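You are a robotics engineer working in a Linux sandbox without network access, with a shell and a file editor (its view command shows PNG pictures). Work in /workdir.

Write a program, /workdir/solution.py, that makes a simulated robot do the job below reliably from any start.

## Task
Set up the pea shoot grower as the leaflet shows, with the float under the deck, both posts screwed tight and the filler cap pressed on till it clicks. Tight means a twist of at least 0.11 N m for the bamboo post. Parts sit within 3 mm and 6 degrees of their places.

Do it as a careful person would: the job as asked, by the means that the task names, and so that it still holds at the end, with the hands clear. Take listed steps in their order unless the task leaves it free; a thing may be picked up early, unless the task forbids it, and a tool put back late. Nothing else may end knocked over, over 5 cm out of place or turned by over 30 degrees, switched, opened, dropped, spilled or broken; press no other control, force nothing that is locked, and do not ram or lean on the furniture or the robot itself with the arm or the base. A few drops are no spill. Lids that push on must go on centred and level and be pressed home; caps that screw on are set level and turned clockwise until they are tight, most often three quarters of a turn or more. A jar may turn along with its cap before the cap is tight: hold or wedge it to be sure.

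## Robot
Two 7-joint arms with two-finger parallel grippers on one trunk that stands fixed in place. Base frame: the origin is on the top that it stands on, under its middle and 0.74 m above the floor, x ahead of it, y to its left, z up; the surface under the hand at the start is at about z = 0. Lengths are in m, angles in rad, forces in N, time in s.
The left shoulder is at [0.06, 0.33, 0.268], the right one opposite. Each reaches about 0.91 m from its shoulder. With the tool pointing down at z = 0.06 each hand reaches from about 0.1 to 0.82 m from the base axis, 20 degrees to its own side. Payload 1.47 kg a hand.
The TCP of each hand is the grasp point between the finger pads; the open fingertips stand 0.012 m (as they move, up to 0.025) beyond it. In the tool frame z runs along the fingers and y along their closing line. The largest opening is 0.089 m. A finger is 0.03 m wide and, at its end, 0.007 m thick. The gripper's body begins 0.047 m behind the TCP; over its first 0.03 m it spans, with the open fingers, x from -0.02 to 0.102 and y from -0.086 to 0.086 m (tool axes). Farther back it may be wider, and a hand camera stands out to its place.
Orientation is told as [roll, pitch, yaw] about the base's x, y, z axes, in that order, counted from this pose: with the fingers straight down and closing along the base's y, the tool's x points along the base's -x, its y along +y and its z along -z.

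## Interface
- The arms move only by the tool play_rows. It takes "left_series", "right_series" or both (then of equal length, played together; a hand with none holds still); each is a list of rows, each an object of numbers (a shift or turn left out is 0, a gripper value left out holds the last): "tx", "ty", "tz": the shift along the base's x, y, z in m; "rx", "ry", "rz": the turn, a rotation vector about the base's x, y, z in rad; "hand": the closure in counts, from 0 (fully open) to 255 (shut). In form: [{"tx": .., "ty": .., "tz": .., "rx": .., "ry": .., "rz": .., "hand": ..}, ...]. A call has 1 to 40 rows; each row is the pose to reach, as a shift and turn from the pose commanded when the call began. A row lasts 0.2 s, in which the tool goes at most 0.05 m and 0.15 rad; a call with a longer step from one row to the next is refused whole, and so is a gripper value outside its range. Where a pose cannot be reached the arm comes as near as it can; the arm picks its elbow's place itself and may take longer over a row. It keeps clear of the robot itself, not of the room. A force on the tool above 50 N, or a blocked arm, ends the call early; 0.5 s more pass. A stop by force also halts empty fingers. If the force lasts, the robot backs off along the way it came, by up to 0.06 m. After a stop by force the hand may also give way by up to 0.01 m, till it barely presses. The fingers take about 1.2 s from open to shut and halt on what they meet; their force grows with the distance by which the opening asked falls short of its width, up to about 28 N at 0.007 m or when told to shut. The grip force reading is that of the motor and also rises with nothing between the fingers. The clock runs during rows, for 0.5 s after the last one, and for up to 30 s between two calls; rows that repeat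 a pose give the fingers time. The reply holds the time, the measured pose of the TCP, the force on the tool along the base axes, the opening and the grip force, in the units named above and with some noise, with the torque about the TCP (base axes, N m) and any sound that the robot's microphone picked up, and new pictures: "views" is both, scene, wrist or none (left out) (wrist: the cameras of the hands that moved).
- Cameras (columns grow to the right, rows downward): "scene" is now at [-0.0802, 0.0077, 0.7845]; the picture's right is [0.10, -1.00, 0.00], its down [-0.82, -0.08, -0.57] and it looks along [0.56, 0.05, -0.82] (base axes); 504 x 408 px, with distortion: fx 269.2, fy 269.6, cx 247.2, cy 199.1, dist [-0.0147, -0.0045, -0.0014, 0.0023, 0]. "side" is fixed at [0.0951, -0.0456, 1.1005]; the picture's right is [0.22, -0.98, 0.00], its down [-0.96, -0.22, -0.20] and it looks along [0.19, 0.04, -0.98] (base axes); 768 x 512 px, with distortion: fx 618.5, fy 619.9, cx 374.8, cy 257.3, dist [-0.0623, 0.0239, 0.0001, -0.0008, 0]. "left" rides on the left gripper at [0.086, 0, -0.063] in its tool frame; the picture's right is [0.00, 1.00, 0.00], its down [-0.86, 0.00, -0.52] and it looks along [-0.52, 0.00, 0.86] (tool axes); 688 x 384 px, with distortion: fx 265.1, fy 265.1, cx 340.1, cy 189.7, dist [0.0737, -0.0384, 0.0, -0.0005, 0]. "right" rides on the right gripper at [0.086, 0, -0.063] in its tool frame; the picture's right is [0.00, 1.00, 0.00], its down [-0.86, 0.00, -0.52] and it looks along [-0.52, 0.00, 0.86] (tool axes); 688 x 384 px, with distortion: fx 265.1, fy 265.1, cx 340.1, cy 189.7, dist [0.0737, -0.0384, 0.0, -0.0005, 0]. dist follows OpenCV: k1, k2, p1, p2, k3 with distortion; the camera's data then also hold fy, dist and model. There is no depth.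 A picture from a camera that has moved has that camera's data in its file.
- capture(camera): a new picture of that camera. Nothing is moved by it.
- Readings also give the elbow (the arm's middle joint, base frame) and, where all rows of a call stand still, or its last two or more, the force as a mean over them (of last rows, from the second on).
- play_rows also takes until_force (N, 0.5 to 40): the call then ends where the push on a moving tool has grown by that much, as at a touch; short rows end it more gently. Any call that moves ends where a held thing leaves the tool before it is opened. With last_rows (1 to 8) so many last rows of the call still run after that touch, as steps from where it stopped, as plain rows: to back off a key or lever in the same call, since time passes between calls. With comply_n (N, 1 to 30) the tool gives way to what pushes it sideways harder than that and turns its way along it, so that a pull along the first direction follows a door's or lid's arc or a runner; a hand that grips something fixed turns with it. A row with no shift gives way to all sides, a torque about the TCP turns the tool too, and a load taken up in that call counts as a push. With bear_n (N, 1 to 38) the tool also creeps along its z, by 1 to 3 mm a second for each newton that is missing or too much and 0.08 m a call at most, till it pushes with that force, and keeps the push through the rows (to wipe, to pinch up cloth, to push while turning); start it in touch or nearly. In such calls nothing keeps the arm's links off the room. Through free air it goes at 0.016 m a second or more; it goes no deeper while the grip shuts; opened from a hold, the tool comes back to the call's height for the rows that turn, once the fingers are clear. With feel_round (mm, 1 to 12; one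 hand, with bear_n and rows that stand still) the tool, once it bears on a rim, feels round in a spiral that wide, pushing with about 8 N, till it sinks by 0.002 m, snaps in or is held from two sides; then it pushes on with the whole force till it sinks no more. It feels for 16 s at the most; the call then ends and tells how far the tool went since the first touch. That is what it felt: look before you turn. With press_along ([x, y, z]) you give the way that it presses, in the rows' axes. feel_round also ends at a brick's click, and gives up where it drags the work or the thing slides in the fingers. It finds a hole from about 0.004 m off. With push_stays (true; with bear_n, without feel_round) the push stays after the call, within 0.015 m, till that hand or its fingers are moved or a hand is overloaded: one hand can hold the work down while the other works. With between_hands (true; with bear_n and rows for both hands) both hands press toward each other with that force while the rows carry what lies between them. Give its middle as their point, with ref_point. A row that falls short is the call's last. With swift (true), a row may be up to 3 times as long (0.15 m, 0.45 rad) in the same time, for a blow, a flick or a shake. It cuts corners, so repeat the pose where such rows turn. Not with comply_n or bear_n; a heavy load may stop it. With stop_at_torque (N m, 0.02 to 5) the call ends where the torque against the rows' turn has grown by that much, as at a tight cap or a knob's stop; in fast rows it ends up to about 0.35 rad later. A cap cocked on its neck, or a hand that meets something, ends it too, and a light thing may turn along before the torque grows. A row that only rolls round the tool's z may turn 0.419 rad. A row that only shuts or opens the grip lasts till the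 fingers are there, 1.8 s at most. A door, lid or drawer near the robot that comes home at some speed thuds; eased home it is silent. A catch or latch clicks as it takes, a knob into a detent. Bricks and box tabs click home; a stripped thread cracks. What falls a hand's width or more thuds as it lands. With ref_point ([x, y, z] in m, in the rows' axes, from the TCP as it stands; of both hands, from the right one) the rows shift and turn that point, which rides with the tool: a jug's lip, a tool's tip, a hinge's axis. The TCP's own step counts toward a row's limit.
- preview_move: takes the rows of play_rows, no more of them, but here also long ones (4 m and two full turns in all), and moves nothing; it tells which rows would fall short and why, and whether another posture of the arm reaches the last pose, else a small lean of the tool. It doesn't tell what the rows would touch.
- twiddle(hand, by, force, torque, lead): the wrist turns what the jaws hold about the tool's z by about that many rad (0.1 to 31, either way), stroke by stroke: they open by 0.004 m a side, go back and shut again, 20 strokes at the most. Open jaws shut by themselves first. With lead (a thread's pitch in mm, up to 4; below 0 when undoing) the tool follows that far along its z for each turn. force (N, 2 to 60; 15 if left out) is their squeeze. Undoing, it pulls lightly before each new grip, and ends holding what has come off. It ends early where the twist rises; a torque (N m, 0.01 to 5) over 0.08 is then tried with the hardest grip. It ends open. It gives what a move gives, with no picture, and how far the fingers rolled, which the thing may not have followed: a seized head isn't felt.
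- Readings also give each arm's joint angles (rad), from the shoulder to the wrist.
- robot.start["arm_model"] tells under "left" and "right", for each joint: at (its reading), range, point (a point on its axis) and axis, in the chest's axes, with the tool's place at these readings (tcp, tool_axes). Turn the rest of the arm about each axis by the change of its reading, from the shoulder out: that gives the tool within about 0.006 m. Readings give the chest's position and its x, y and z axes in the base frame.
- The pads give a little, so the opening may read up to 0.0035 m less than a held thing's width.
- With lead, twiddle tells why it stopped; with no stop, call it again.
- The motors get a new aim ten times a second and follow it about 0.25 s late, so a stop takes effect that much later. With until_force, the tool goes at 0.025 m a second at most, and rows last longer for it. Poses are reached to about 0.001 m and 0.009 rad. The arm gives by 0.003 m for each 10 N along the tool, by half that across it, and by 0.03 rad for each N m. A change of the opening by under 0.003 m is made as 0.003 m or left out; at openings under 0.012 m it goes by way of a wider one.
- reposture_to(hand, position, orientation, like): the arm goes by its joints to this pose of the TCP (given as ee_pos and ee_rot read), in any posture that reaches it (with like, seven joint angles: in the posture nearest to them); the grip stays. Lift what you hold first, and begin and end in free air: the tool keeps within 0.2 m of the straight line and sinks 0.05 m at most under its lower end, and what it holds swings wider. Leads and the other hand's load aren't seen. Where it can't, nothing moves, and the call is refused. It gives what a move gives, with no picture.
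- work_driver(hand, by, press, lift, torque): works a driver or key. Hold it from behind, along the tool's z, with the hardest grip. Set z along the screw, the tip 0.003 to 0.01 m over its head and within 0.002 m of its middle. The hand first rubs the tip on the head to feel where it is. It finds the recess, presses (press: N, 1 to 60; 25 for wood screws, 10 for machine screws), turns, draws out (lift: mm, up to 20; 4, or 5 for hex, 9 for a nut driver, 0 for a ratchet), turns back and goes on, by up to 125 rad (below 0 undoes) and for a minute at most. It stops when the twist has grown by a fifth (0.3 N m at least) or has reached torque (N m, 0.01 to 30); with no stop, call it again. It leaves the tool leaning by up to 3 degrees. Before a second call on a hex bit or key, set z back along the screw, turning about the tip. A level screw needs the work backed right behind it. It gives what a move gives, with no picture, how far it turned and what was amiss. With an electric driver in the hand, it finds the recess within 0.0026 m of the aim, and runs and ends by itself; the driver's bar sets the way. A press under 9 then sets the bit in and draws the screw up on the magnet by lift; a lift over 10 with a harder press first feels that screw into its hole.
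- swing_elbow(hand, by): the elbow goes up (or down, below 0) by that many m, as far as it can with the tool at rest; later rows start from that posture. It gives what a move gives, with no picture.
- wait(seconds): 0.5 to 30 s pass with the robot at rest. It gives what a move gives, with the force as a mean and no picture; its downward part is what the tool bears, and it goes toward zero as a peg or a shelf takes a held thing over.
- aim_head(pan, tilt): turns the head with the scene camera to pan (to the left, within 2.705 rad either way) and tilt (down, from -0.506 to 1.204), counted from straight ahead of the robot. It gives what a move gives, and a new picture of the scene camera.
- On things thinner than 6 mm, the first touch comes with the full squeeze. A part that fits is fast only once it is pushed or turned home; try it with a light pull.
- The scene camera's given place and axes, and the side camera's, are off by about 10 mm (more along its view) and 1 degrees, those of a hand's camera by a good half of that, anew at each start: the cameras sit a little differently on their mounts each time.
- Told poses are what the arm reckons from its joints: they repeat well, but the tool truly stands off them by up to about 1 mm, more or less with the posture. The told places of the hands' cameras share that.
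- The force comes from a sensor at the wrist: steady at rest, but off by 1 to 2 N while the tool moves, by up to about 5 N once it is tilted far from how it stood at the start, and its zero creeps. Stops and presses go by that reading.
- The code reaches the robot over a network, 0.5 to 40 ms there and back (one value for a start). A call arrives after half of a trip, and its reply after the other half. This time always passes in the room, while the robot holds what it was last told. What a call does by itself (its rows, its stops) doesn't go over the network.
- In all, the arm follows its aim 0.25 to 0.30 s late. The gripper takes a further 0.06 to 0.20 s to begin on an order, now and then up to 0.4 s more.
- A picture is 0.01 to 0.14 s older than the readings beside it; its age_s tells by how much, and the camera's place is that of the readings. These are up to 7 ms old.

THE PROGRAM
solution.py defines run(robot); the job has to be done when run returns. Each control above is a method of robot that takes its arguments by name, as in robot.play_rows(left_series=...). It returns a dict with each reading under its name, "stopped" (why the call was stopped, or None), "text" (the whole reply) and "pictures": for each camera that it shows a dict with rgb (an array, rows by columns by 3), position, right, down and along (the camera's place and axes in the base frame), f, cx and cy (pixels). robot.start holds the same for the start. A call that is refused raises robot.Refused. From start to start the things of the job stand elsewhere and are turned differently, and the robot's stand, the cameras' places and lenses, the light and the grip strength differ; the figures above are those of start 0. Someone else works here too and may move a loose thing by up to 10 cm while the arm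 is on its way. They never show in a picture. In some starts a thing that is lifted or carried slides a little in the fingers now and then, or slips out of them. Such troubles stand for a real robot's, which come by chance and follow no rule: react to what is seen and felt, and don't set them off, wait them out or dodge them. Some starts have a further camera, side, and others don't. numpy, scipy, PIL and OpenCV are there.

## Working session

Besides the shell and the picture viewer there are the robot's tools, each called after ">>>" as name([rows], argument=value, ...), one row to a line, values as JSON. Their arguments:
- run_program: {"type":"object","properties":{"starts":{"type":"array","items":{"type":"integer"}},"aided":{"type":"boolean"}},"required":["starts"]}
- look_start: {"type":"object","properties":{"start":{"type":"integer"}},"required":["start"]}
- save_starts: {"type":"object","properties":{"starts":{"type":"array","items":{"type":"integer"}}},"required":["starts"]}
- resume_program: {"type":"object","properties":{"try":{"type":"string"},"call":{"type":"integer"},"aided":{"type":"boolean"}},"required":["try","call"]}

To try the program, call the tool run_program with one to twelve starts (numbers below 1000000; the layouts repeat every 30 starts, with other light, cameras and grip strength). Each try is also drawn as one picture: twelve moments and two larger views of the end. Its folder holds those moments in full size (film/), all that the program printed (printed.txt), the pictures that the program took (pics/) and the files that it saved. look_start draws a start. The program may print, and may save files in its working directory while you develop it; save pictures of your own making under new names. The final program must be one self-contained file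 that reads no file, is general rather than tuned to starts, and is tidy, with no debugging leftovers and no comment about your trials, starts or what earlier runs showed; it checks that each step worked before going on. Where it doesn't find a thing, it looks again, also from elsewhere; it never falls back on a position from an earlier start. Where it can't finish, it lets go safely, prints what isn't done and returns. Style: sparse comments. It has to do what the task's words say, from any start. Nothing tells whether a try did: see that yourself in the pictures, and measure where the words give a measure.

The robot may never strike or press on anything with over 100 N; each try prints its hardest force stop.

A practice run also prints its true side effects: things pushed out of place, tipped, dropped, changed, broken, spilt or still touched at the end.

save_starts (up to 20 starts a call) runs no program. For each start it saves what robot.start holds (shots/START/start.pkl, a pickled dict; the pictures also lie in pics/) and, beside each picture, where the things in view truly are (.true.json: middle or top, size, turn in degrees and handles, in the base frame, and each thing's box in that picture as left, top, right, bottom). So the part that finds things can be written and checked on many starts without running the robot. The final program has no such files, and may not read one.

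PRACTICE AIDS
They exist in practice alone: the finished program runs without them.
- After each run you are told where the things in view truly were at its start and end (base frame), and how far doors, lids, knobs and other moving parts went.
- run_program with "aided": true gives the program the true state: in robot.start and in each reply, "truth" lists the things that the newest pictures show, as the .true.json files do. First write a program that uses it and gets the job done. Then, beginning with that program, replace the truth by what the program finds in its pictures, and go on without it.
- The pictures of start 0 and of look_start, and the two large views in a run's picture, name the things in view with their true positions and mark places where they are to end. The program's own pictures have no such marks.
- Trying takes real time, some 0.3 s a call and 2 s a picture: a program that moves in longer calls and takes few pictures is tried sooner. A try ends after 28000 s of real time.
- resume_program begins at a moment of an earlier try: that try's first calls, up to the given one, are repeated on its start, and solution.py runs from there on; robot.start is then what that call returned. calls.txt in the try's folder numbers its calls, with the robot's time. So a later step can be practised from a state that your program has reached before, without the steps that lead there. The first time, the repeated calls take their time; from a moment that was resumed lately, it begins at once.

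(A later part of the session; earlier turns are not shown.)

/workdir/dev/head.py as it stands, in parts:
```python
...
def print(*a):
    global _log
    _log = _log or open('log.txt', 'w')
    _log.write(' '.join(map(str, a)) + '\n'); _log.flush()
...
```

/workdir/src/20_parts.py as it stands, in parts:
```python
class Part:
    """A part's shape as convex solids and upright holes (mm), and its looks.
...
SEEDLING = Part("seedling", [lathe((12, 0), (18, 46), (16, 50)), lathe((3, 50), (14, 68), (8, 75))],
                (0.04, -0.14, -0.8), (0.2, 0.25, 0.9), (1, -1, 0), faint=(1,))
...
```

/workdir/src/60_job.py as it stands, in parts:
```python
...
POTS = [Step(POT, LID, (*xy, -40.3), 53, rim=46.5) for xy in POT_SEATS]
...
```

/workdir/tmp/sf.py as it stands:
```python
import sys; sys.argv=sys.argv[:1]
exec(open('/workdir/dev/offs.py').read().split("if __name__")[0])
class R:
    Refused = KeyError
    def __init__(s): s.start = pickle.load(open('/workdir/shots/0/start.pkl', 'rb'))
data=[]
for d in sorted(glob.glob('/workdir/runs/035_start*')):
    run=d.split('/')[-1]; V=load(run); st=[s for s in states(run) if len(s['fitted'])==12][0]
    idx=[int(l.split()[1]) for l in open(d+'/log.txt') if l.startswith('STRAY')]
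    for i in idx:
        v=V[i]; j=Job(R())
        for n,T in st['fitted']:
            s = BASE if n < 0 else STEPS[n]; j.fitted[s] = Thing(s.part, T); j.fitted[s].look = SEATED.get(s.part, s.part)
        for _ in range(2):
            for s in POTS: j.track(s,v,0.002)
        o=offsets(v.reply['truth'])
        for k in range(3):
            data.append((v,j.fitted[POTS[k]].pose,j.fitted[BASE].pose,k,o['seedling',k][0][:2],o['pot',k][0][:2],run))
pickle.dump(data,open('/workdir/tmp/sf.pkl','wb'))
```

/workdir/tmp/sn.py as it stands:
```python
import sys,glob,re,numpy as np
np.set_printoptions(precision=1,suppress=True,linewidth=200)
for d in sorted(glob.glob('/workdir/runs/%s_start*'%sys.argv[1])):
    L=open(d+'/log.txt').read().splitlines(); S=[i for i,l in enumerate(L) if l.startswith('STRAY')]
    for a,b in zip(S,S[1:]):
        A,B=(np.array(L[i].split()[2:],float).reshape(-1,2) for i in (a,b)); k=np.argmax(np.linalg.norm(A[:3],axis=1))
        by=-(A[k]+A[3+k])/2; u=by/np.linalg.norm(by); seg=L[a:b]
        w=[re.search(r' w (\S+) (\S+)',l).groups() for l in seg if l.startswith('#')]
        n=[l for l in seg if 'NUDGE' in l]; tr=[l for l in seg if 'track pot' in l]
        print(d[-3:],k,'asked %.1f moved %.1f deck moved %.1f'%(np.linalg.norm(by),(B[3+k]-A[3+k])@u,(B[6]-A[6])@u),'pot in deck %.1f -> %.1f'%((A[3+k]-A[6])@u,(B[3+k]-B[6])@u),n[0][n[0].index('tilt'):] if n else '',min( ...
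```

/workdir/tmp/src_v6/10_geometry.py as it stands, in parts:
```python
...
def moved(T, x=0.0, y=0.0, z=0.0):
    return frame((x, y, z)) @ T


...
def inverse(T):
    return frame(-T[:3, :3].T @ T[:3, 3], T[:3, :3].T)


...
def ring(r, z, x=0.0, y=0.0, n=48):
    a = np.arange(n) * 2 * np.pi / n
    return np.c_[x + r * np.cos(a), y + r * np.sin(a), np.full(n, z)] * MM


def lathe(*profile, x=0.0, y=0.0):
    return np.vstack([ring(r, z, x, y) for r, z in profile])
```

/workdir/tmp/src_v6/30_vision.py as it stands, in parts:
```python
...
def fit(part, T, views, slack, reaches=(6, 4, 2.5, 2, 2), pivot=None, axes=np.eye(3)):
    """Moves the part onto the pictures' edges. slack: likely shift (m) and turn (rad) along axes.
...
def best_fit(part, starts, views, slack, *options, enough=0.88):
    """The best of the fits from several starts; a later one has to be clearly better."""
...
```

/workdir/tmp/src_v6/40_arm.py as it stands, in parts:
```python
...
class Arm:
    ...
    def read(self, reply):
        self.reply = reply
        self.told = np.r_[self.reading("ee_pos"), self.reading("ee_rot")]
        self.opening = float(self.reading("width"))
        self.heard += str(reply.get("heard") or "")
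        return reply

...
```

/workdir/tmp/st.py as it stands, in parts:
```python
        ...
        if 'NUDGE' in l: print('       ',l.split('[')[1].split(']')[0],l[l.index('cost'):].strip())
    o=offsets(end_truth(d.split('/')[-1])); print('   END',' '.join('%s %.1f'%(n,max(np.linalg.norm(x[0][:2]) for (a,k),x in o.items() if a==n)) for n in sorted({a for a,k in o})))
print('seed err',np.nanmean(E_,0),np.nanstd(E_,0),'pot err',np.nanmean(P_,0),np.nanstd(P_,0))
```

>>> run_program(starts=[100,103,113,131,109,111,112,114,115,116,117,122], aided=true)

```text
start 100: the program ran to its end; ended at 691 s after 236 calls; force stops 0; side effects: none; picture: runs/036_start100/film.png
truly, at the start (base frame, m): grower trough middle [0.322, 0.014, 0.043], turned 17.0 degrees; water float middle [0.253, 0.252, 0.045], turned -91.0 degrees; pot deck middle [0.453, 0.285, 0.031], turned -91.0 degrees; plant pot middle [0.355, -0.21, 0.032], turned -90.0 degrees; seedling middle [0.25, -0.21, 0.041], turned -90.0 degrees; seedling dome middle [0.46, -0.209, 0.043], turned -90.0 degrees; plant pot middle [0.37, -0.304, 0.032], turned -70.0 degrees; seedling middle [0.251, -0.295, 0.041], turned -90.0 degrees; seedling dome middle [0.461, -0.294, 0.043], turned -90.0 degrees; plant pot middle [0.356, -0.38, 0.032], turned -90.0 degrees; seedling middle [0.251, -0.38, 0.041], turned -90.0 degrees; seedling dome middle [0.461, -0.379, 0.043], turned -90.0 degrees; bamboo rail middle [0.349, 0.286, 0.018], turned -91.0 degrees; filler cap middle [0.252, 0.192, 0.012], turned -91.0 degrees; bamboo post middle [0.255, 0.382, 0.07], turned -91.0 degrees; bamboo post middle [0.254, 0.317, 0.07], turned -91.0 degrees
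truly, at the end (base frame, m): grower trough middle [0.322, 0.015, 0.043], turned 17.0 degrees; water float middle [0.373, -0.018, 0.049], turned -134.0 degrees; pot deck middle [0.326, 0.0, 0.075], turned 17.0 degrees; plant pot middle [0.246, -0.01, 0.053], turned -162.0 degrees; seedling middle [0.246, -0.009, 0.066], turned -75.0 degrees; seedling dome middle [0.247, -0.009, 0.108], turned -88.0 degrees; plant pot middle [0.322, 0.012, 0.053], turned -22.0 degrees; seedling middle [0.321, 0.012, 0.066], turned -60.0 degrees; seedling dome middle [0.322, 0.012, 0.108], turned -43.0 degrees; plant pot middle [0.395, 0.036, 0.053], turned -88.0 degrees; seedling middle [0.397, 0.037, 0.066], turned -104.0 degrees; seedling dome middle [0.395, 0.037, 0.108], turned -103.0 degrees; bamboo rail middle [0.305, 0.07, 0.193], turned -163.0 degrees; filler cap middle [0.298, -0.041, 0.084], turned -118.0 degrees; bamboo post middle [0.401, 0.098, 0.138], turned -128.0 degrees; bamboo post middle [0.21, 0.041, 0.138], turned -143.0 degrees
real 701 cpu 29

start 103: the program ran to its end; ended at 727 s after 251 calls; force stops 0; side effects: none; picture: runs/036_start103/film.png
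truly, at the start (base frame, m): grower trough middle [0.381, 0.014, 0.043], turned -18.0 degrees; water float middle [0.258, 0.309, 0.045], turned -91.0 degrees; pot deck middle [0.459, 0.341, 0.031], turned -91.0 degrees; plant pot middle [0.347, -0.206, 0.032], turned -92.0 degrees; seedling middle [0.242, -0.203, 0.041], turned -92.0 degrees; seedling dome middle [0.452, -0.208, 0.043], turned -92.0 degrees; plant pot middle [0.345, -0.291, 0.032], turned -92.0 degrees; seedling middle [0.24, -0.288, 0.041], turned -92.0 degrees; seedling dome middle [0.45, -0.293, 0.043], turned -92.0 degrees; plant pot middle [0.342, -0.375, 0.032], turned -92.0 degrees; seedling middle [0.237, -0.373, 0.041], turned -92.0 degrees; seedling dome middle [0.447, -0.378, 0.043], turned -92.0 degrees; bamboo rail middle [0.354, 0.342, 0.018], turned -91.0 degrees; filler cap middle [0.257, 0.249, 0.012], turned -91.0 degrees; bamboo post middle [0.26, 0.439, 0.07], turned -91.0 degrees; bamboo post middle [0.259, 0.374, 0.07], turned -91.0 degrees
truly, at the end (base frame, m): grower trough middle [0.381, 0.015, 0.043], turned -18.0 degrees; water float middle [0.404, -0.043, 0.049], turned -63.0 degrees; pot deck middle [0.376, 0.001, 0.075], turned -18.0 degrees; plant pot middle [0.306, 0.038, 0.053], turned 162.0 degrees; seedling middle [0.306, 0.039, 0.066], turned -124.0 degrees; seedling dome middle [0.307, 0.038, 0.108], turned -124.0 degrees; plant pot middle [0.379, 0.015, 0.053], turned -47.0 degrees; seedling middle [0.378, 0.015, 0.066], turned -77.0 degrees; seedling dome middle [0.38, 0.015, 0.108], turned -49.0 degrees; plant pot middle [0.453, -0.009, 0.053], turned -92.0 degrees; seedling middle [0.455, -0.01, 0.066], turned -144.0 degrees; seedling dome middle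 [0.454, -0.009, 0.108], turned -139.0 degrees; bamboo rail middle [0.398, 0.068, 0.193], turned 162.0 degrees; filler cap middle [0.329, -0.017, 0.084], turned -123.0 degrees; bamboo post middle [0.493, 0.039, 0.138], turned -153.0 degrees; bamboo post middle [0.303, 0.099, 0.138], turned -171.0 degrees
t437 pot: it is no longer where it was seen
real 714 cpu 29

start 113: the program ran to its end; ended at 714 s after 232 calls; force stops 0; side effects: none; picture: runs/036_start113/film.png
truly, at the start (base frame, m): grower trough middle [0.341, 0.008, 0.043], turned -158.0 degrees; water float middle [0.249, 0.311, 0.045], turned -94.0 degrees; pot deck middle [0.451, 0.331, 0.031], turned -95.0 degrees; plant pot middle [0.352, -0.203, 0.032], turned -98.0 degrees; seedling middle [0.248, -0.188, 0.041], turned -98.0 degrees; seedling dome middle [0.456, -0.218, 0.043], turned -98.0 degrees; plant pot middle [0.34, -0.287, 0.032], turned -98.0 degrees; seedling middle [0.236, -0.272, 0.041], turned -98.0 degrees; seedling dome middle [0.444, -0.302, 0.043], turned -98.0 degrees; plant pot middle [0.328, -0.371, 0.032], turned -98.0 degrees; seedling middle [0.224, -0.356, 0.041], turned -98.0 degrees; seedling dome middle [0.432, -0.386, 0.043], turned -98.0 degrees; bamboo rail middle [0.346, 0.339, 0.018], turned -94.0 degrees; filler cap middle [0.244, 0.252, 0.012], turned -94.0 degrees; bamboo post middle [0.259, 0.441, 0.07], turned -94.0 degrees; bamboo post middle [0.254, 0.376, 0.07], turned -94.0 degrees
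truly, at the end (base frame, m): grower trough middle [0.342, 0.008, 0.043], turned -158.0 degrees; water float middle [0.288, 0.037, 0.049], turned 168.0 degrees; pot deck middle [0.337, 0.021, 0.075], turned -158.0 degrees; plant pot middle [0.413, 0.038, 0.053], turned -62.0 degrees; seedling middle [0.414, 0.037, 0.066], turned 11.0 degrees; seedling dome middle [0.413, 0.038, 0.108], turned -61.0 degrees; plant pot middle [0.342, 0.008, 0.053], turned -45.0 degrees; seedling middle [0.342, 0.007, 0.066], turned -78.0 degrees; seedling dome middle [0.342, 0.008, 0.108], turned -46.0 degrees; plant pot middle [0.269, -0.021, 0.053], turned -63.0 degrees; seedling middle [0.271, -0.02, 0.066], turned -35.0 degrees; seedling dome middle [0.269, -0.021, 0.108], turned -31.0 degrees; bamboo rail middle [0.363, -0.045, 0.193], turned -158.0 degrees; filler cap middle [0.361, 0.065, 0.084], turned -118.0 degrees; bamboo post middle [0.271, -0.082, 0.138], turned 174.0 degrees; bamboo post middle [0.456, -0.007, 0.138], turned -142.0 degrees
real 733 cpu 31

start 131: the program ran to its end; ended at 720 s after 242 calls; force stops 0; side effects: none; picture: runs/036_start131/film.png
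truly, at the start (base frame, m): grower trough middle [0.358, 0.016, 0.043], turned -83.0 degrees; water float middle [0.241, 0.294, 0.045], turned -96.0 degrees; pot deck middle [0.444, 0.31, 0.031], turned -96.0 degrees; plant pot middle [0.35, -0.195, 0.032], turned -92.0 degrees; seedling middle [0.245, -0.191, 0.041], turned -92.0 degrees; seedling dome middle [0.454, -0.199, 0.043], turned -92.0 degrees; plant pot middle [0.316, -0.281, 0.032], turned 78.0 degrees; seedling middle [0.241, -0.276, 0.041], turned -92.0 degrees; seedling dome middle [0.451, -0.284, 0.043], turned -92.0 degrees; plant pot middle [0.343, -0.365, 0.032], turned -92.0 degrees; seedling middle [0.238, -0.361, 0.041], turned -92.0 degrees; seedling dome middle [0.448, -0.369, 0.043], turned -92.0 degrees; bamboo rail middle [0.339, 0.32, 0.018], turned -96.0 degrees; filler cap middle [0.235, 0.235, 0.012], turned -96.0 degrees; bamboo post middle [0.254, 0.424, 0.07], turned -96.0 degrees; bamboo post middle [0.248, 0.359, 0.07], turned -96.0 degrees
truly, at the end (base frame, m): grower trough middle [0.358, 0.016, 0.043], turned -84.0 degrees; water float middle [0.316, -0.028, 0.049], turned -138.0 degrees; pot deck middle [0.344, 0.013, 0.075], turned -84.0 degrees; plant pot middle [0.35, 0.093, 0.053], turned 79.0 degrees; seedling middle [0.35, 0.09, 0.066], turned -6.0 degrees; seedling dome middle [0.35, 0.093, 0.108], turned 19.0 degrees; plant pot middle [0.357, 0.015, 0.053], turned 114.0 degrees; seedling middle [0.357, 0.014, 0.066], turned -54.0 degrees; seedling dome middle [0.357, 0.015, 0.108], turned -56.0 degrees; plant pot middle [0.367, -0.062, 0.053], turned -9.0 degrees; seedling middle [0.368, -0.063, 0.066], turned 47.0 degrees; seedling dome middle [0.366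, -0.062, 0.108], turned 4.0 degrees; bamboo rail middle [0.415, 0.022, 0.193], turned -83.0 degrees; filler cap middle [0.309, 0.049, 0.084], turned -119.0 degrees; bamboo post middle [0.426, -0.077, 0.138], turned -157.0 degrees; bamboo post middle [0.404, 0.122, 0.138], turned -132.0 degrees
real 720 cpu 30

start 109: the program ran to its end; ended at 702 s after 231 calls; force stops 0; side effects: none; picture: runs/036_start109/film.png
truly, at the start (base frame, m): grower trough middle [0.307, 0.172, 0.043], turned -3.0 degrees; water float middle [0.199, 0.412, 0.045], turned -93.0 degrees; pot deck middle [0.4, 0.435, 0.031], turned -93.0 degrees; plant pot middle [0.292, -0.096, 0.032], turned -86.0 degrees; seedling middle [0.188, -0.102, 0.041], turned -86.0 degrees; seedling dome middle [0.397, -0.089, 0.043], turned -86.0 degrees; plant pot middle [0.322, -0.165, 0.032], turned 84.0 degrees; seedling middle [0.193, -0.187, 0.041], turned -86.0 degrees; seedling dome middle [0.402, -0.174, 0.043], turned -86.0 degrees; plant pot middle [0.303, -0.266, 0.032], turned -86.0 degrees; seedling middle [0.198, -0.272, 0.041], turned -86.0 degrees; seedling dome middle [0.408, -0.259, 0.043], turned -86.0 degrees; bamboo rail middle [0.296, 0.441, 0.018], turned -93.0 degrees; filler cap middle [0.195, 0.352, 0.012], turned -93.0 degrees; bamboo post middle [0.206, 0.542, 0.07], turned -93.0 degrees; bamboo post middle [0.203, 0.477, 0.07], turned -93.0 degrees
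truly, at the end (base frame, m): grower trough middle [0.308, 0.173, 0.043], turned -3.0 degrees; water float middle [0.344, 0.124, 0.049], turned -67.0 degrees; pot deck middle [0.307, 0.158, 0.075], turned -3.0 degrees; plant pot middle [0.23, 0.177, 0.053], turned 134.0 degrees; seedling middle [0.23, 0.176, 0.066], turned -136.0 degrees; seedling dome middle [0.23, 0.177, 0.108], turned -119.0 degrees; plant pot middle [0.308, 0.172, 0.053], turned 125.0 degrees; seedling middle [0.306, 0.172, 0.066], turned -104.0 degrees; seedling dome middle [0.308, 0.171, 0.108], turned -45.0 degrees; plant pot middle [0.385, 0.168, 0.053], turned -89.0 degrees; seedling middle [0.384, 0.167, 0.066], turned -136.0 degrees; seedling dome middle [0.385, 0.168, 0.108], turned -135.0 degrees; bamboo rail middle [0.311, 0.229, 0.193], turned 177.0 degrees; filler cap middle [0.266, 0.13, 0.084], turned -141.0 degrees; bamboo post middle [0.41, 0.224, 0.138], turned -167.0 degrees; bamboo post middle [0.211, 0.235, 0.138], turned 177.0 degrees
real 723 cpu 33

start 111: the program ran to its end; ended at 668 s after 220 calls; force stops 0; side effects: none; picture: runs/036_start111/film.png
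truly, at the start (base frame, m): grower trough middle [0.348, 0.034, 0.043], turned -163.0 degrees; water float middle [0.242, 0.307, 0.045], turned -94.0 degrees; pot deck middle [0.444, 0.328, 0.031], turned -94.0 degrees; plant pot middle [0.345, -0.218, 0.032], turned -87.0 degrees; seedling middle [0.241, -0.224, 0.041], turned -87.0 degrees; seedling dome middle [0.45, -0.212, 0.043], turned -87.0 degrees; plant pot middle [0.383, -0.311, 0.032], turned -179.0 degrees; seedling middle [0.245, -0.309, 0.041], turned -87.0 degrees; seedling dome middle [0.455, -0.297, 0.043], turned -87.0 degrees; plant pot middle [0.355, -0.388, 0.032], turned -87.0 degrees; seedling middle [0.25, -0.394, 0.041], turned -87.0 degrees; seedling dome middle [0.46, -0.382, 0.043], turned -87.0 degrees; bamboo rail middle [0.339, 0.335, 0.018], turned -94.0 degrees; filler cap middle [0.238, 0.248, 0.012], turned -94.0 degrees; bamboo post middle [0.252, 0.437, 0.07], turned -94.0 degrees; bamboo post middle [0.247, 0.372, 0.07], turned -94.0 degrees
truly, at the end (base frame, m): grower trough middle [0.348, 0.034, 0.043], turned -163.0 degrees; water float middle [0.297, 0.067, 0.049], turned -32.0 degrees; pot deck middle [0.344, 0.048, 0.075], turned -163.0 degrees; plant pot middle [0.423, 0.058, 0.053], turned -54.0 degrees; seedling middle [0.423, 0.058, 0.066], turned -39.0 degrees; seedling dome middle [0.424, 0.058, 0.108], turned -55.0 degrees; plant pot middle [0.348, 0.035, 0.053], turned -134.0 degrees; seedling middle [0.348, 0.034, 0.066], turned -40.0 degrees; seedling dome middle [0.348, 0.036, 0.108], turned -40.0 degrees; plant pot middle [0.274, 0.012, 0.053], turned 35.0 degrees; seedling middle [0.274, 0.011, 0.066], turned -10.0 degrees; seedling dome middle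 [0.273, 0.011, 0.108], turned -25.0 degrees; bamboo rail middle [0.364, -0.02, 0.193], turned -163.0 degrees; filler cap middle [0.373, 0.089, 0.084], turned -107.0 degrees; bamboo post middle [0.269, -0.05, 0.138], turned 178.0 degrees; bamboo post middle [0.46, 0.009, 0.138], turned -145.0 degrees
real 706 cpu 35

start 112: the program ran to its end; ended at 710 s after 236 calls; force stops 0; side effects: none; picture: runs/036_start112/film.png
truly, at the start (base frame, m): grower trough middle [0.364, -0.064, 0.043], turned -166.0 degrees; water float middle [0.248, 0.193, 0.045], turned -93.0 degrees; pot deck middle [0.45, 0.218, 0.031], turned -93.0 degrees; plant pot middle [0.343, -0.295, 0.032], turned -88.0 degrees; seedling middle [0.238, -0.299, 0.041], turned -88.0 degrees; seedling dome middle [0.448, -0.291, 0.043], turned -88.0 degrees; plant pot middle [0.347, -0.38, 0.032], turned -88.0 degrees; seedling middle [0.242, -0.384, 0.041], turned -88.0 degrees; seedling dome middle [0.451, -0.376, 0.043], turned -88.0 degrees; plant pot middle [0.35, -0.465, 0.032], turned -88.0 degrees; seedling middle [0.245, -0.469, 0.041], turned -88.0 degrees; seedling dome middle [0.455, -0.461, 0.043], turned -88.0 degrees; bamboo rail middle [0.345, 0.223, 0.018], turned -93.0 degrees; filler cap middle [0.245, 0.133, 0.012], turned -93.0 degrees; bamboo post middle [0.255, 0.323, 0.07], turned -93.0 degrees; bamboo post middle [0.252, 0.258, 0.07], turned -93.0 degrees
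truly, at the end (base frame, m): grower trough middle [0.364, -0.065, 0.043], turned -166.0 degrees; water float middle [0.314, -0.029, 0.049], turned -19.0 degrees; pot deck middle [0.359, -0.051, 0.075], turned -166.0 degrees; plant pot middle [0.439, -0.045, 0.053], turned -60.0 degrees; seedling middle [0.439, -0.044, 0.066], turned -39.0 degrees; seedling dome middle [0.438, -0.045, 0.108], turned -44.0 degrees; plant pot middle [0.363, -0.065, 0.053], turned -31.0 degrees; seedling middle [0.361, -0.064, 0.066], turned -17.0 degrees; seedling dome middle [0.363, -0.065, 0.108], turned -44.0 degrees; plant pot middle [0.288, -0.083, 0.053], turned 16.0 degrees; seedling middle [0.287, -0.083, 0.066], turned 0.0 degrees; seedling dome middle [0.288, -0.083, 0.108], turned -30.0 degrees; bamboo rail middle [0.377, -0.121, 0.193], turned -166.0 degrees; filler cap middle [0.39, -0.011, 0.084], turned -94.0 degrees; bamboo post middle [0.28, -0.144, 0.138], turned -152.0 degrees; bamboo post middle [0.474, -0.096, 0.138], turned -124.0 degrees
real 709 cpu 29

start 114: the program ran to its end; ended at 670 s after 223 calls; force stops 0; side effects: none; picture: runs/036_start114/film.png
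truly, at the start (base frame, m): grower trough middle [0.277, 0.05, 0.043], turned 172.0 degrees; water float middle [0.194, 0.286, 0.045], turned -90.0 degrees; pot deck middle [0.394, 0.321, 0.031], turned -90.0 degrees; plant pot middle [0.311, -0.214, 0.032], turned -92.0 degrees; seedling middle [0.206, -0.21, 0.041], turned -92.0 degrees; seedling dome middle [0.416, -0.218, 0.043], turned -92.0 degrees; plant pot middle [0.308, -0.299, 0.032], turned -92.0 degrees; seedling middle [0.203, -0.295, 0.041], turned -92.0 degrees; seedling dome middle [0.413, -0.303, 0.043], turned -92.0 degrees; plant pot middle [0.305, -0.384, 0.032], turned -92.0 degrees; seedling middle [0.2, -0.38, 0.041], turned -92.0 degrees; seedling dome middle [0.409, -0.388, 0.043], turned -92.0 degrees; bamboo rail middle [0.289, 0.32, 0.018], turned -90.0 degrees; filler cap middle [0.194, 0.226, 0.012], turned -90.0 degrees; bamboo post middle [0.194, 0.416, 0.07], turned -90.0 degrees; bamboo post middle [0.194, 0.351, 0.07], turned -90.0 degrees
truly, at the end (base frame, m): grower trough middle [0.277, 0.049, 0.043], turned 171.0 degrees; water float middle [0.245, 0.101, 0.049], turned -144.0 degrees; pot deck middle [0.28, 0.064, 0.075], turned 171.0 degrees; plant pot middle [0.355, 0.038, 0.053], turned -56.0 degrees; seedling middle [0.355, 0.037, 0.066], turned -69.0 degrees; seedling dome middle [0.354, 0.038, 0.108], turned -56.0 degrees; plant pot middle [0.278, 0.051, 0.053], turned -40.0 degrees; seedling middle [0.278, 0.05, 0.066], turned -39.0 degrees; seedling dome middle [0.278, 0.05, 0.108], turned -42.0 degrees; plant pot middle [0.201, 0.062, 0.053], turned -11.0 degrees; seedling middle [0.202, 0.06, 0.066], turned -13.0 degrees; seedling dome middle [0.2,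 0.061, 0.108], turned -11.0 degrees; bamboo rail middle [0.269, -0.007, 0.193], turned 172.0 degrees; filler cap middle [0.323, 0.088, 0.084], turned -114.0 degrees; bamboo post middle [0.17, 0.008, 0.138], turned 174.0 degrees; bamboo post middle [0.367, -0.022, 0.138], turned -141.0 degrees
real 708 cpu 33

start 115: the program ran to its end; ended at 713 s after 243 calls; force stops 0; side effects: none; picture: runs/036_start115/film.png
truly, at the start (base frame, m): grower trough middle [0.333, 0.031, 0.043], turned -89.0 degrees; water float middle [0.241, 0.325, 0.045], turned -93.0 degrees; pot deck middle [0.442, 0.351, 0.031], turned -93.0 degrees; plant pot middle [0.337, -0.206, 0.032], turned -85.0 degrees; seedling middle [0.233, -0.215, 0.041], turned -85.0 degrees; seedling dome middle [0.442, -0.197, 0.043], turned -85.0 degrees; plant pot middle [0.344, -0.291, 0.032], turned -85.0 degrees; seedling middle [0.24, -0.3, 0.041], turned -85.0 degrees; seedling dome middle [0.449, -0.282, 0.043], turned -85.0 degrees; plant pot middle [0.352, -0.375, 0.032], turned -85.0 degrees; seedling middle [0.247, -0.384, 0.041], turned -85.0 degrees; seedling dome middle [0.456, -0.367, 0.043], turned -85.0 degrees; bamboo rail middle [0.338, 0.356, 0.018], turned -93.0 degrees; filler cap middle [0.238, 0.265, 0.012], turned -93.0 degrees; bamboo post middle [0.247, 0.455, 0.07], turned -93.0 degrees; bamboo post middle [0.244, 0.39, 0.07], turned -93.0 degrees
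truly, at the end (base frame, m): grower trough middle [0.333, 0.031, 0.043], turned -89.0 degrees; water float middle [0.287, -0.009, 0.049], turned -137.0 degrees; pot deck middle [0.319, 0.031, 0.075], turned -89.0 degrees; plant pot middle [0.331, 0.11, 0.053], turned -38.0 degrees; seedling middle [0.331, 0.109, 0.066], turned -8.0 degrees; seedling dome middle [0.332, 0.109, 0.108], turned 21.0 degrees; plant pot middle [0.333, 0.031, 0.053], turned -53.0 degrees; seedling middle [0.331, 0.031, 0.066], turned -41.0 degrees; seedling dome middle [0.333, 0.031, 0.108], turned -39.0 degrees; plant pot middle [0.333, -0.046, 0.053], turned 5.0 degrees; seedling middle [0.333, -0.046, 0.066], turned 64.0 degrees; seedling dome middle [0.333, -0.046, 0.108], turned 6.0 degrees; bamboo rail middle [0.39, 0.031, 0.193], turned -89.0 degrees; filler cap middle [0.287, 0.07, 0.084], turned -121.0 degrees; bamboo post middle [0.392, -0.069, 0.138], turned -175.0 degrees; bamboo post middle [0.389, 0.131, 0.138], turned -129.0 degrees
real 716 cpu 32

start 116: the program ran to its end; ended at 691 s after 234 calls; force stops 0; side effects: none; picture: runs/036_start116/film.png
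truly, at the start (base frame, m): grower trough middle [0.321, -0.104, 0.043], turned 2.0 degrees; water float middle [0.236, 0.202, 0.045], turned -89.0 degrees; pot deck middle [0.435, 0.24, 0.031], turned -89.0 degrees; plant pot middle [0.333, -0.304, 0.032], turned -84.0 degrees; seedling middle [0.229, -0.315, 0.041], turned -84.0 degrees; seedling dome middle [0.438, -0.293, 0.043], turned -84.0 degrees; plant pot middle [0.327, -0.38, 0.032], turned -64.0 degrees; seedling middle [0.238, -0.4, 0.041], turned -84.0 degrees; seedling dome middle [0.447, -0.378, 0.043], turned -84.0 degrees; plant pot middle [0.351, -0.473, 0.032], turned -84.0 degrees; seedling middle [0.247, -0.484, 0.041], turned -84.0 degrees; seedling dome middle [0.456, -0.462, 0.043], turned -84.0 degrees; bamboo rail middle [0.33, 0.238, 0.018], turned -89.0 degrees; filler cap middle [0.237, 0.142, 0.012], turned -89.0 degrees; bamboo post middle [0.234, 0.332, 0.07], turned -89.0 degrees; bamboo post middle [0.235, 0.267, 0.07], turned -89.0 degrees
truly, at the end (base frame, m): grower trough middle [0.321, -0.104, 0.043], turned 2.0 degrees; water float middle [0.362, -0.15, 0.049], turned -27.0 degrees; pot deck middle [0.322, -0.119, 0.075], turned 2.0 degrees; plant pot middle [0.244, -0.107, 0.053], turned -51.0 degrees; seedling middle [0.242, -0.107, 0.066], turned -106.0 degrees; seedling dome middle [0.242, -0.107, 0.108], turned -82.0 degrees; plant pot middle [0.321, -0.106, 0.053], turned 0.0 degrees; seedling middle [0.321, -0.104, 0.066], turned -23.0 degrees; seedling dome middle [0.322, -0.106, 0.108], turned -36.0 degrees; plant pot middle [0.399, -0.102, 0.053], turned -82.0 degrees; seedling middle [0.398, -0.101, 0.066], turned -99.0 degrees; seedling dome middle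 [0.399, -0.102, 0.108], turned -97.0 degrees; bamboo rail middle [0.319, -0.047, 0.193], turned -178.0 degrees; filler cap middle [0.284, -0.152, 0.084], turned -102.0 degrees; bamboo post middle [0.419, -0.043, 0.138], turned -132.0 degrees; bamboo post middle [0.219, -0.05, 0.138], turned -132.0 degrees
real 695 cpu 28

start 117: the program ran to its end; ended at 691 s after 237 calls; force stops 0; side effects: none; picture: runs/036_start117/film.png
truly, at the start (base frame, m): grower trough middle [0.325, 0.116, 0.043], turned 13.0 degrees; water float middle [0.236, 0.374, 0.045], turned -91.0 degrees; pot deck middle [0.436, 0.406, 0.031], turned -91.0 degrees; plant pot middle [0.337, -0.142, 0.032], turned -89.0 degrees; seedling middle [0.232, -0.144, 0.041], turned -89.0 degrees; seedling dome middle [0.442, -0.139, 0.043], turned -89.0 degrees; plant pot middle [0.339, -0.227, 0.032], turned -89.0 degrees; seedling middle [0.234, -0.229, 0.041], turned -89.0 degrees; seedling dome middle [0.444, -0.224, 0.043], turned -89.0 degrees; plant pot middle [0.341, -0.312, 0.032], turned -89.0 degrees; seedling middle [0.236, -0.314, 0.041], turned -89.0 degrees; seedling dome middle [0.446, -0.309, 0.043], turned -89.0 degrees; bamboo rail middle [0.315, 0.426, 0.016], turned -110.0 degrees; filler cap middle [0.235, 0.314, 0.012], turned -91.0 degrees; bamboo post middle [0.238, 0.504, 0.07], turned -91.0 degrees; bamboo post middle [0.237, 0.439, 0.07], turned -91.0 degrees
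truly, at the end (base frame, m): grower trough middle [0.325, 0.118, 0.043], turned 12.0 degrees; water float middle [0.373, 0.079, 0.049], turned -49.0 degrees; pot deck middle [0.327, 0.102, 0.075], turned 12.0 degrees; plant pot middle [0.248, 0.101, 0.053], turned -166.0 degrees; seedling middle [0.249, 0.102, 0.066], turned -98.0 degrees; seedling dome middle [0.248, 0.101, 0.108], turned -91.0 degrees; plant pot middle [0.323, 0.116, 0.053], turned -46.0 degrees; seedling middle [0.324, 0.114, 0.066], turned -75.0 degrees; seedling dome middle [0.322, 0.116, 0.108], turned -46.0 degrees; plant pot middle [0.399, 0.133, 0.053], turned -47.0 degrees; seedling middle [0.401, 0.133, 0.066], turned -135.0 degrees; seedling dome middle [0.399, 0.133, 0.108], turned -121.0 degrees; bamboo rail middle [0.312, 0.173, 0.193], turned -168.0 degrees; filler cap middle [0.295, 0.064, 0.084], turned -139.0 degrees; bamboo post middle [0.41, 0.194, 0.138], turned -147.0 degrees; bamboo post middle [0.215, 0.152, 0.138], turned -166.0 degrees
real 706 cpu 29

start 122: the program ran to its end; ended at 732 s after 252 calls; force stops 0; side effects: none; picture: runs/036_start122/film.png
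truly, at the start (base frame, m): grower trough middle [0.323, -0.002, 0.043], turned -162.0 degrees; water float middle [0.25, 0.257, 0.045], turned -81.0 degrees; pot deck middle [0.442, 0.322, 0.031], turned -81.0 degrees; plant pot middle [0.346, -0.192, 0.032], turned -86.0 degrees; seedling middle [0.242, -0.2, 0.041], turned -86.0 degrees; seedling dome middle [0.451, -0.184, 0.043], turned -86.0 degrees; plant pot middle [0.368, -0.284, 0.032], turned -84.0 degrees; seedling middle [0.248, -0.285, 0.041], turned -86.0 degrees; seedling dome middle [0.457, -0.269, 0.043], turned -86.0 degrees; plant pot middle [0.359, -0.362, 0.032], turned -86.0 degrees; seedling middle [0.254, -0.37, 0.041], turned -86.0 degrees; seedling dome middle [0.464, -0.354, 0.043], turned -86.0 degrees; bamboo rail middle [0.338, 0.306, 0.018], turned -81.0 degrees; filler cap middle [0.259, 0.197, 0.012], turned -81.0 degrees; bamboo post middle [0.23, 0.385, 0.07], turned -81.0 degrees; bamboo post middle [0.24, 0.321, 0.07], turned -81.0 degrees
truly, at the end (base frame, m): grower trough middle [0.323, -0.002, 0.043], turned -162.0 degrees; water float middle [0.272, 0.031, 0.049], turned -33.0 degrees; pot deck middle [0.318, 0.013, 0.075], turned -161.0 degrees; plant pot middle [0.397, 0.025, 0.053], turned -51.0 degrees; seedling middle [0.397, 0.024, 0.066], turned 7.0 degrees; seedling dome middle [0.398, 0.025, 0.108], turned -53.0 degrees; plant pot middle [0.322, 0.0, 0.053], turned -41.0 degrees; seedling middle [0.323, -0.002, 0.066], turned -56.0 degrees; seedling dome middle [0.322, 0.0, 0.108], turned -38.0 degrees; plant pot middle [0.249, -0.026, 0.053], turned 38.0 degrees; seedling middle [0.249, -0.026, 0.066], turned -9.0 degrees; seedling dome middle [0.249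, -0.026, 0.108], turned -21.0 degrees; bamboo rail middle [0.34, -0.056, 0.193], turned -162.0 degrees; filler cap middle [0.346, 0.055, 0.084], turned -93.0 degrees; bamboo post middle [0.246, -0.087, 0.138], turned -166.0 degrees; bamboo post middle [0.436, -0.024, 0.138], turned -120.0 degrees
t171 post: stopped in row 4 (left hand): the held thing left the tool;
real 738 cpu 32
```

```bash
cd /workdir && sed -i "s/for n in sorted({a for a,k in o})/for n in sorted({a for a,k in o}-{'rail'})/" tmp/st.py && python3 tmp/st.py 036 | cut -c1-130; python3 tmp/sn.py 036 | cut -c1-70
```

```text
start100
   66 (-0.2,-0.2|-0.2,-0.7) ( 0.5,-1.8| 0.2,-2.1) ( 3.1,-1.4| 2.4,-1.0) max 3.4|2.6 pots 2.7
        -3.5  0.9 cost 2.0 along 1.00
   69 (-1.1,-0.0|-1.1,-0.4) (-0.4,-1.2|-1.7,-1.5) ( 0.9, 0.0| 0.8, 0.6) max 1.3|2.3 pots 2.0
   END deck 0.6 dome 2.0 filler cap 1.2 float 1.0 post 0.4 pot 2.6 seedling 2.3
start103
   69 (-0.5, 0.7|-0.9, 0.5) (-0.2, 0.8|-0.6, 0.0) ( 4.2,-0.2| 4.1,-1.2) max 4.2|4.3 pots 2.1
        -4.1  1.5 cost 1.8 along 1.00
   72 (-2.1, 0.8|-2.1, 1.2) (-1.1,-0.1|-2.8, 0.4) ( 0.3, 0.2|-0.3,-0.5) max 2.2|2.8 pots 1.9
         2.3 -2.  cost 3.7 along 0.99
   75 (-0.5, 0.7|-0.9, 0.5) (-1.7, 0.9|-2.8, 0.4) (-0.0, 0.4|-0.3,-0.5) max 1.9|2.8 pots 1.9
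   END deck 0.6 dome 1.3 filler cap 1.1 float 1.3 post 0.4 pot 1.9 seedling 2.8
start109
   65 (-0.4, 0.1|-1.2, 0.0) (-1.2, 0.5|-1.6, 0.2) (-0.6,-0.8|-0.9,-0.6) max 1.3|1.6 pots 0.5
   END deck 0.3 dome 1.1 filler cap 0.8 float 0.3 post 0.6 pot 1.1 seedling 1.6
start111
   65 (-1.1,-0.1|-1.4, 0.2) (-0.2,-0.0|-0.2, 1.0) (-0.4,-0.1|-0.5, 0.3) max 1.1|1.4 pots 1.4
   END deck 0.7 dome 2.4 filler cap 1.5 float 0.5 post 0.2 pot 1.4 seedling 1.4
start112
   65 (-1.1,-1.3|-0.7,-1.1) ( 2.6,-0.4| 3.3,-0.6) ( 0.7, 0.7| 0.2, 0.6) max 2.6|3.3 pots 1.6
        3.1 0.2 cost 0.7 along 0.99
   68 (-1.3,-1.5|-0.7,-1.1) ( 0.8,-0.3| 1.3,-0.1) ( 0.6, 0.7| 0.2, 0.6) max 2.0|1.3 pots 1.6
   END deck 1.3 dome 1.2 filler cap 0.5 float 0.8 post 0.3 pot 1.2 seedling 2.3
start113
   65 (-0.0, 1.5| 0.0, 1.4) (-0.2, 0.2| 0.5, 2.1) (-1.9,-1.0|-2.7,-1.0) max 2.1|2.9 pots 0.7
        -1.7 -2.  cost 1.7 along -1.00
   68 (-0.2, 1.1| 0.0, 1.4) ( 0.0, 0.1| 0.5, 2.1) (-0.6,-0.2|-1.1, 0.4) max 1.1|2.2 pots 1.3
   END deck 1.3 dome 1.3 filler cap 0.1 float 0.5 post 0.3 pot 1.3 seedling 2.2
start114
   66 (-0.6, 1.1|-1.4, 1.3) (-0.1,-0.1|-0.8, 0.1) (-1.1,-0.0|-1.5, 0.7) max 1.3|1.9 pots 1.3
   END deck 0.7 dome 1.1 filler cap 0.8 float 1.0 post 0.4 pot 1.3 seedling 2.4
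start115
   65 ( 2.6, 0.9| 2.0, 0.7) ( 1.2,-1.5| 0.4,-2.3) ( 0.7,-0.7|-0.0,-0.4) max 2.8|2.4 pots 1.1
        -1.2  2.8 cost 1.5 along 0.99
   68 (-0.5,-0.5|-1.1,-1.2) (-0.5,-2.3|-0.6,-3.3) (-0.8,-0.6|-1.1,-1.4) max 2.4|3.4 pots 3.3
         2.6 -0.7 cost 1.5 along 0.96
   71 (-0.5, 0.2|-1.1,-0.2) (-0.7, 0.5|-0.6,-0.3) (-0.8,-0.4|-1.0,-0.4) max 0.9|1.1 pots 3.1
   END deck 1.0 dome 1.3 filler cap 1.4 float 0.1 post 0.4 pot 2.1 seedling 1.4
start116
   65 (-2.0,-0.7|-2.6,-0.6) (-0.1,-0.8|-0.0, 0.6) (-0.8, 0.4|-0.4, 1.0) max 2.1|2.7 pots 1.4
        1.9 1.7 cost 1.4 along -0.99
   68 (-1.4, 0.0|-1.6, 0.4) (-0.2, 0.9|-0.0, 0.6) (-0.8, 0.3|-0.4, 1.0) max 1.4|1.6 pots 1.4
   END deck 0.6 dome 1.7 filler cap 1.5 float 0.9 post 0.2 pot 1.4 seedling 1.6
start117
   66 ( 2.0, 0.8| 1.0, 0.6) ( 0.6,-2.1|-0.4,-2.5) ( 3.1,-0.7| 1.3,-0.2) max 3.2|2.5 pots 1.1
        -3.3  0.2 cost 1.6 along 1.00
   69 ( 1.0, 1.0| 1.0, 0.6) (-0.2,-1.8|-1.2,-1.3) ( 1.3,-0.3| 0.4, 0.0) max 1.8|1.8 pots 2.0
   END deck 1.2 dome 3.0 filler cap 1.6 float 0.9 post 0.5 pot 2.0 seedling 2.7
start122
   69 (-0.5, 3.9| 0.5, 3.7) (-0.2, 3.5| 0.8, 3.3) ( 0.2, 0.7| 0.5, 0.9) max 3.9|3.8 pots 1.9
        -2.1  3.8 cost 3.3 along -0.90
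   72 (-0.9, 1.3|-0.4, 0.9) (-0.2, 3.2|-0.1, 3.6) ( 0.1, 0.8| 0.5, 0.9) max 3.2|3.6 pots 1.5
        -1.3  3.1 cost 0.7 along -1.00
   75 (-0.2, 0.5|-0.7,-0.1) ( 0.1, 1.0|-0.1, 0.4) ( 0.3, 0.6| 0.5, 0.9) max 1.0|1.0 pots 1.5
   END deck 0.5 dome 2.1 filler cap 1.3 float 0.6 post 0.3 pot 1.5 seedling 1.4
start131
   65 ( 2.2, 0.9| 3.2, 0.9) ( 1.0, 0.4| 1.0,-0.3) ( 3.2, 1.4| 3.3, 1.9) max 3.5|3.8 pots 2.4
        -2.   3.1 cost 2.0 along -1.00
   68 ( 2.0, 1.1| 3.2, 0.9) ( 0.9, 0.3| 1.0,-0.3) ( 1.8, 0.8| 2.2, 1.1) max 2.3|3.3 pots 1.7
        -2.   1.9 cost 2.5 along 0.98
   71 ( 1.5, 0.8| 3.2, 0.9) ( 0.6, 0.4| 1.0,-0.3) ( 1.4, 0.7| 2.2, 1.1) max 1.7|3.3 pots 1.3
   END deck 1.7 dome 1.3 filler cap 0.8 float 0.5 post 0.2 pot 1.6 seedling 3.3
seed err [ 0.14 -0.  ] [0.64 0.6 ] pot err [ 0.08 -0.07] [0.6  0.43]
100 2 asked 2.5 moved 2.5 deck moved 1.1 pot in deck -0.4 -> 1.1 tilt 
103 2 asked 3.3 moved 3.8 deck moved 1.5 pot in deck -1.1 -> 1.2 tilt 
103 0 asked 2.0 moved 1.5 deck moved 0.0 pot in deck -1.3 -> 0.2 tilt 
112 1 asked 2.0 moved 2.2 deck moved 0.1 pot in deck -0.7 -> 1.4 tilt 
113 2 asked 1.5 moved 1.4 deck moved -0.0 pot in deck -1.2 -> 0.2 tilt
115 0 asked 1.9 moved 3.1 deck moved 1.1 pot in deck 0.1 -> 2.0 tilt -
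115 1 asked 1.6 moved 2.3 deck moved 0.4 pot in deck -1.3 -> 0.6 tilt 
116 0 asked 1.5 moved 1.5 deck moved -0.0 pot in deck -0.7 -> 0.9 tilt
117 2 asked 2.2 moved 1.7 deck moved 1.0 pot in deck 0.0 -> 0.7 tilt -
122 0 asked 3.3 moved 2.9 deck moved 0.0 pot in deck -1.8 -> 1.1 tilt 
122 1 asked 2.2 moved 2.4 deck moved 0.6 pot in deck -0.4 -> 1.4 tilt 
131 2 asked 2.6 moved 1.7 deck moved 0.3 pot in deck -0.7 -> 0.7 tilt 
131 0 asked 1.7 moved 0.6 deck moved 0.1 pot in deck -0.5 -> -0.0 tilt
```

```bash
cd /workdir && sed -i "s#runs/035_start\*#runs/03[56]_start*#" tmp/sf.py && python3 tmp/sf.py && cat > tmp/sj.py <<'E'
__name__='x'
exec(open('/workdir/tmp/sg.py').read())
seen=set(); D=[]
for d in data:
    key=(d[-1],d[3],tuple(np.round(d[4]-d[5],0)))
    if key not in seen: seen.add(key); D.append(d)
def ev2(tag,f):
    M=[];Tt=[];E=[]
    for v,pot,tr,k,ts,tp,run in D:
        T=f(v,moved(pot,z=0.0038)); M.append((T-pot)[:2,3]@tr[:2,:2]*1000); Tt.append(ts-tp); E.append(((inverse(tr)@T)[:2,3]-POTS[k].home[:2,3])*1000-ts)
    M,Tt,E=map(np.array,(M,Tt,E)); r=np.linalg.norm(M-Tt,axis=1)
    print(tag,len(M),'rel sd',(M-Tt).std(0),'slope %.2f'%((M*Tt).sum()/(M*M).sum()),'worst',np.sort(r)[-4:],'tot sd',E.std(0),'max meas %.1f'%np.linalg.norm(M,axis=1).max(),flush=True)
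def mk(r2,starts,reach,margin):
    P=Part('s',[lathe((18,46),(18,46.1))],SEEDLING.colour,SEEDLING.spread,(1,-.2,-.2),mouths=[(0,0,r2,50,50)])
    def f(v,T):
        S=[moved(T,*s) for s in starts]
        if margin: return best_fit(P,S,[v],[.002,.002,0,0,0,0],reach,enough=1)[0]
        return max((fit(P,s,[v],[.002,.002,0,0,0,0],reach) for s in S),key=lambda r:r[1])[0]
    return f
z=np.zeros((1,3)); s5=np.r_[z,ring(1.5,0,n=4)]; s9=np.r_[z,ring(1.8,0,n=8)]
cases=[(16.4,'s5',(2,2,2),1),(16.4,'s5',(2,2,2),0),(16.4,'s9',(2,2,2),1),(16.4,'s9',(2,2,2),0),(16.4,'s9',(1.5,1.5,1.5),0),(16.2,'s9',(1.5,1.5,1.5),0),(16.4,'s9',(1.5,1,1),0),(16.7,'s9',(1.5,1.5,1.5),0)]
for c in cases[int(sys.argv[1])::2]: ev2(c,mk(c[0],eval(c[1]),*c[2:]))
E
for k in 0 1; do OMP_NUM_THREADS=1 python3 tmp/sj.py $k & done; wait
```

```text
(16.4, 's5', (2, 2, 2), 0) 109 rel sd [0.62 0.46] slope 1.03 worst [1.54 1.71 1.76 1.84] tot sd [0.61 0.5 ] max meas 2.2
(16.4, 's5', (2, 2, 2), 1) 109 rel sd [0.63 0.55] slope 1.07 worst [1.72 1.87 1.9  2.08] tot sd [0.62 0.59] max meas 2.2
(16.4, 's9', (2, 2, 2), 0) 109 rel sd [0.6  0.47] slope 1.01 worst [1.52 1.59 1.61 1.69] tot sd [0.58 0.51] max meas 2.2
(16.4, 's9', (2, 2, 2), 1) 109 rel sd [0.62 0.52] slope 1.06 worst [1.69 1.71 1.87 2.08] tot sd [0.61 0.57] max meas 2.2
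(16.2, 's9', (1.5, 1.5, 1.5), 0) 109 rel sd [0.61 0.44] slope 1.02 worst [1.63 1.84 2.07 2.09] tot sd [0.61 0.49] max meas 2.2
(16.4, 's9', (1.5, 1.5, 1.5), 0) 109 rel sd [0.63 0.5 ] slope 0.99 worst [1.61 1.69 1.78 1.85] tot sd [0.62 0.54] max meas 2.3
(16.7, 's9', (1.5, 1.5, 1.5), 0) 109 rel sd [0.77 0.66] slope 0.90 worst [1.84 2.16 2.18 2.98] tot sd [0.75 0.67] max meas 2.2
(16.4, 's9', (1.5, 1, 1), 0) 109 rel sd [0.6  0.47] slope 1.00 worst [1.24 1.53 1.85 1.92] tot sd [0.6 0.5] max meas 2.2
```

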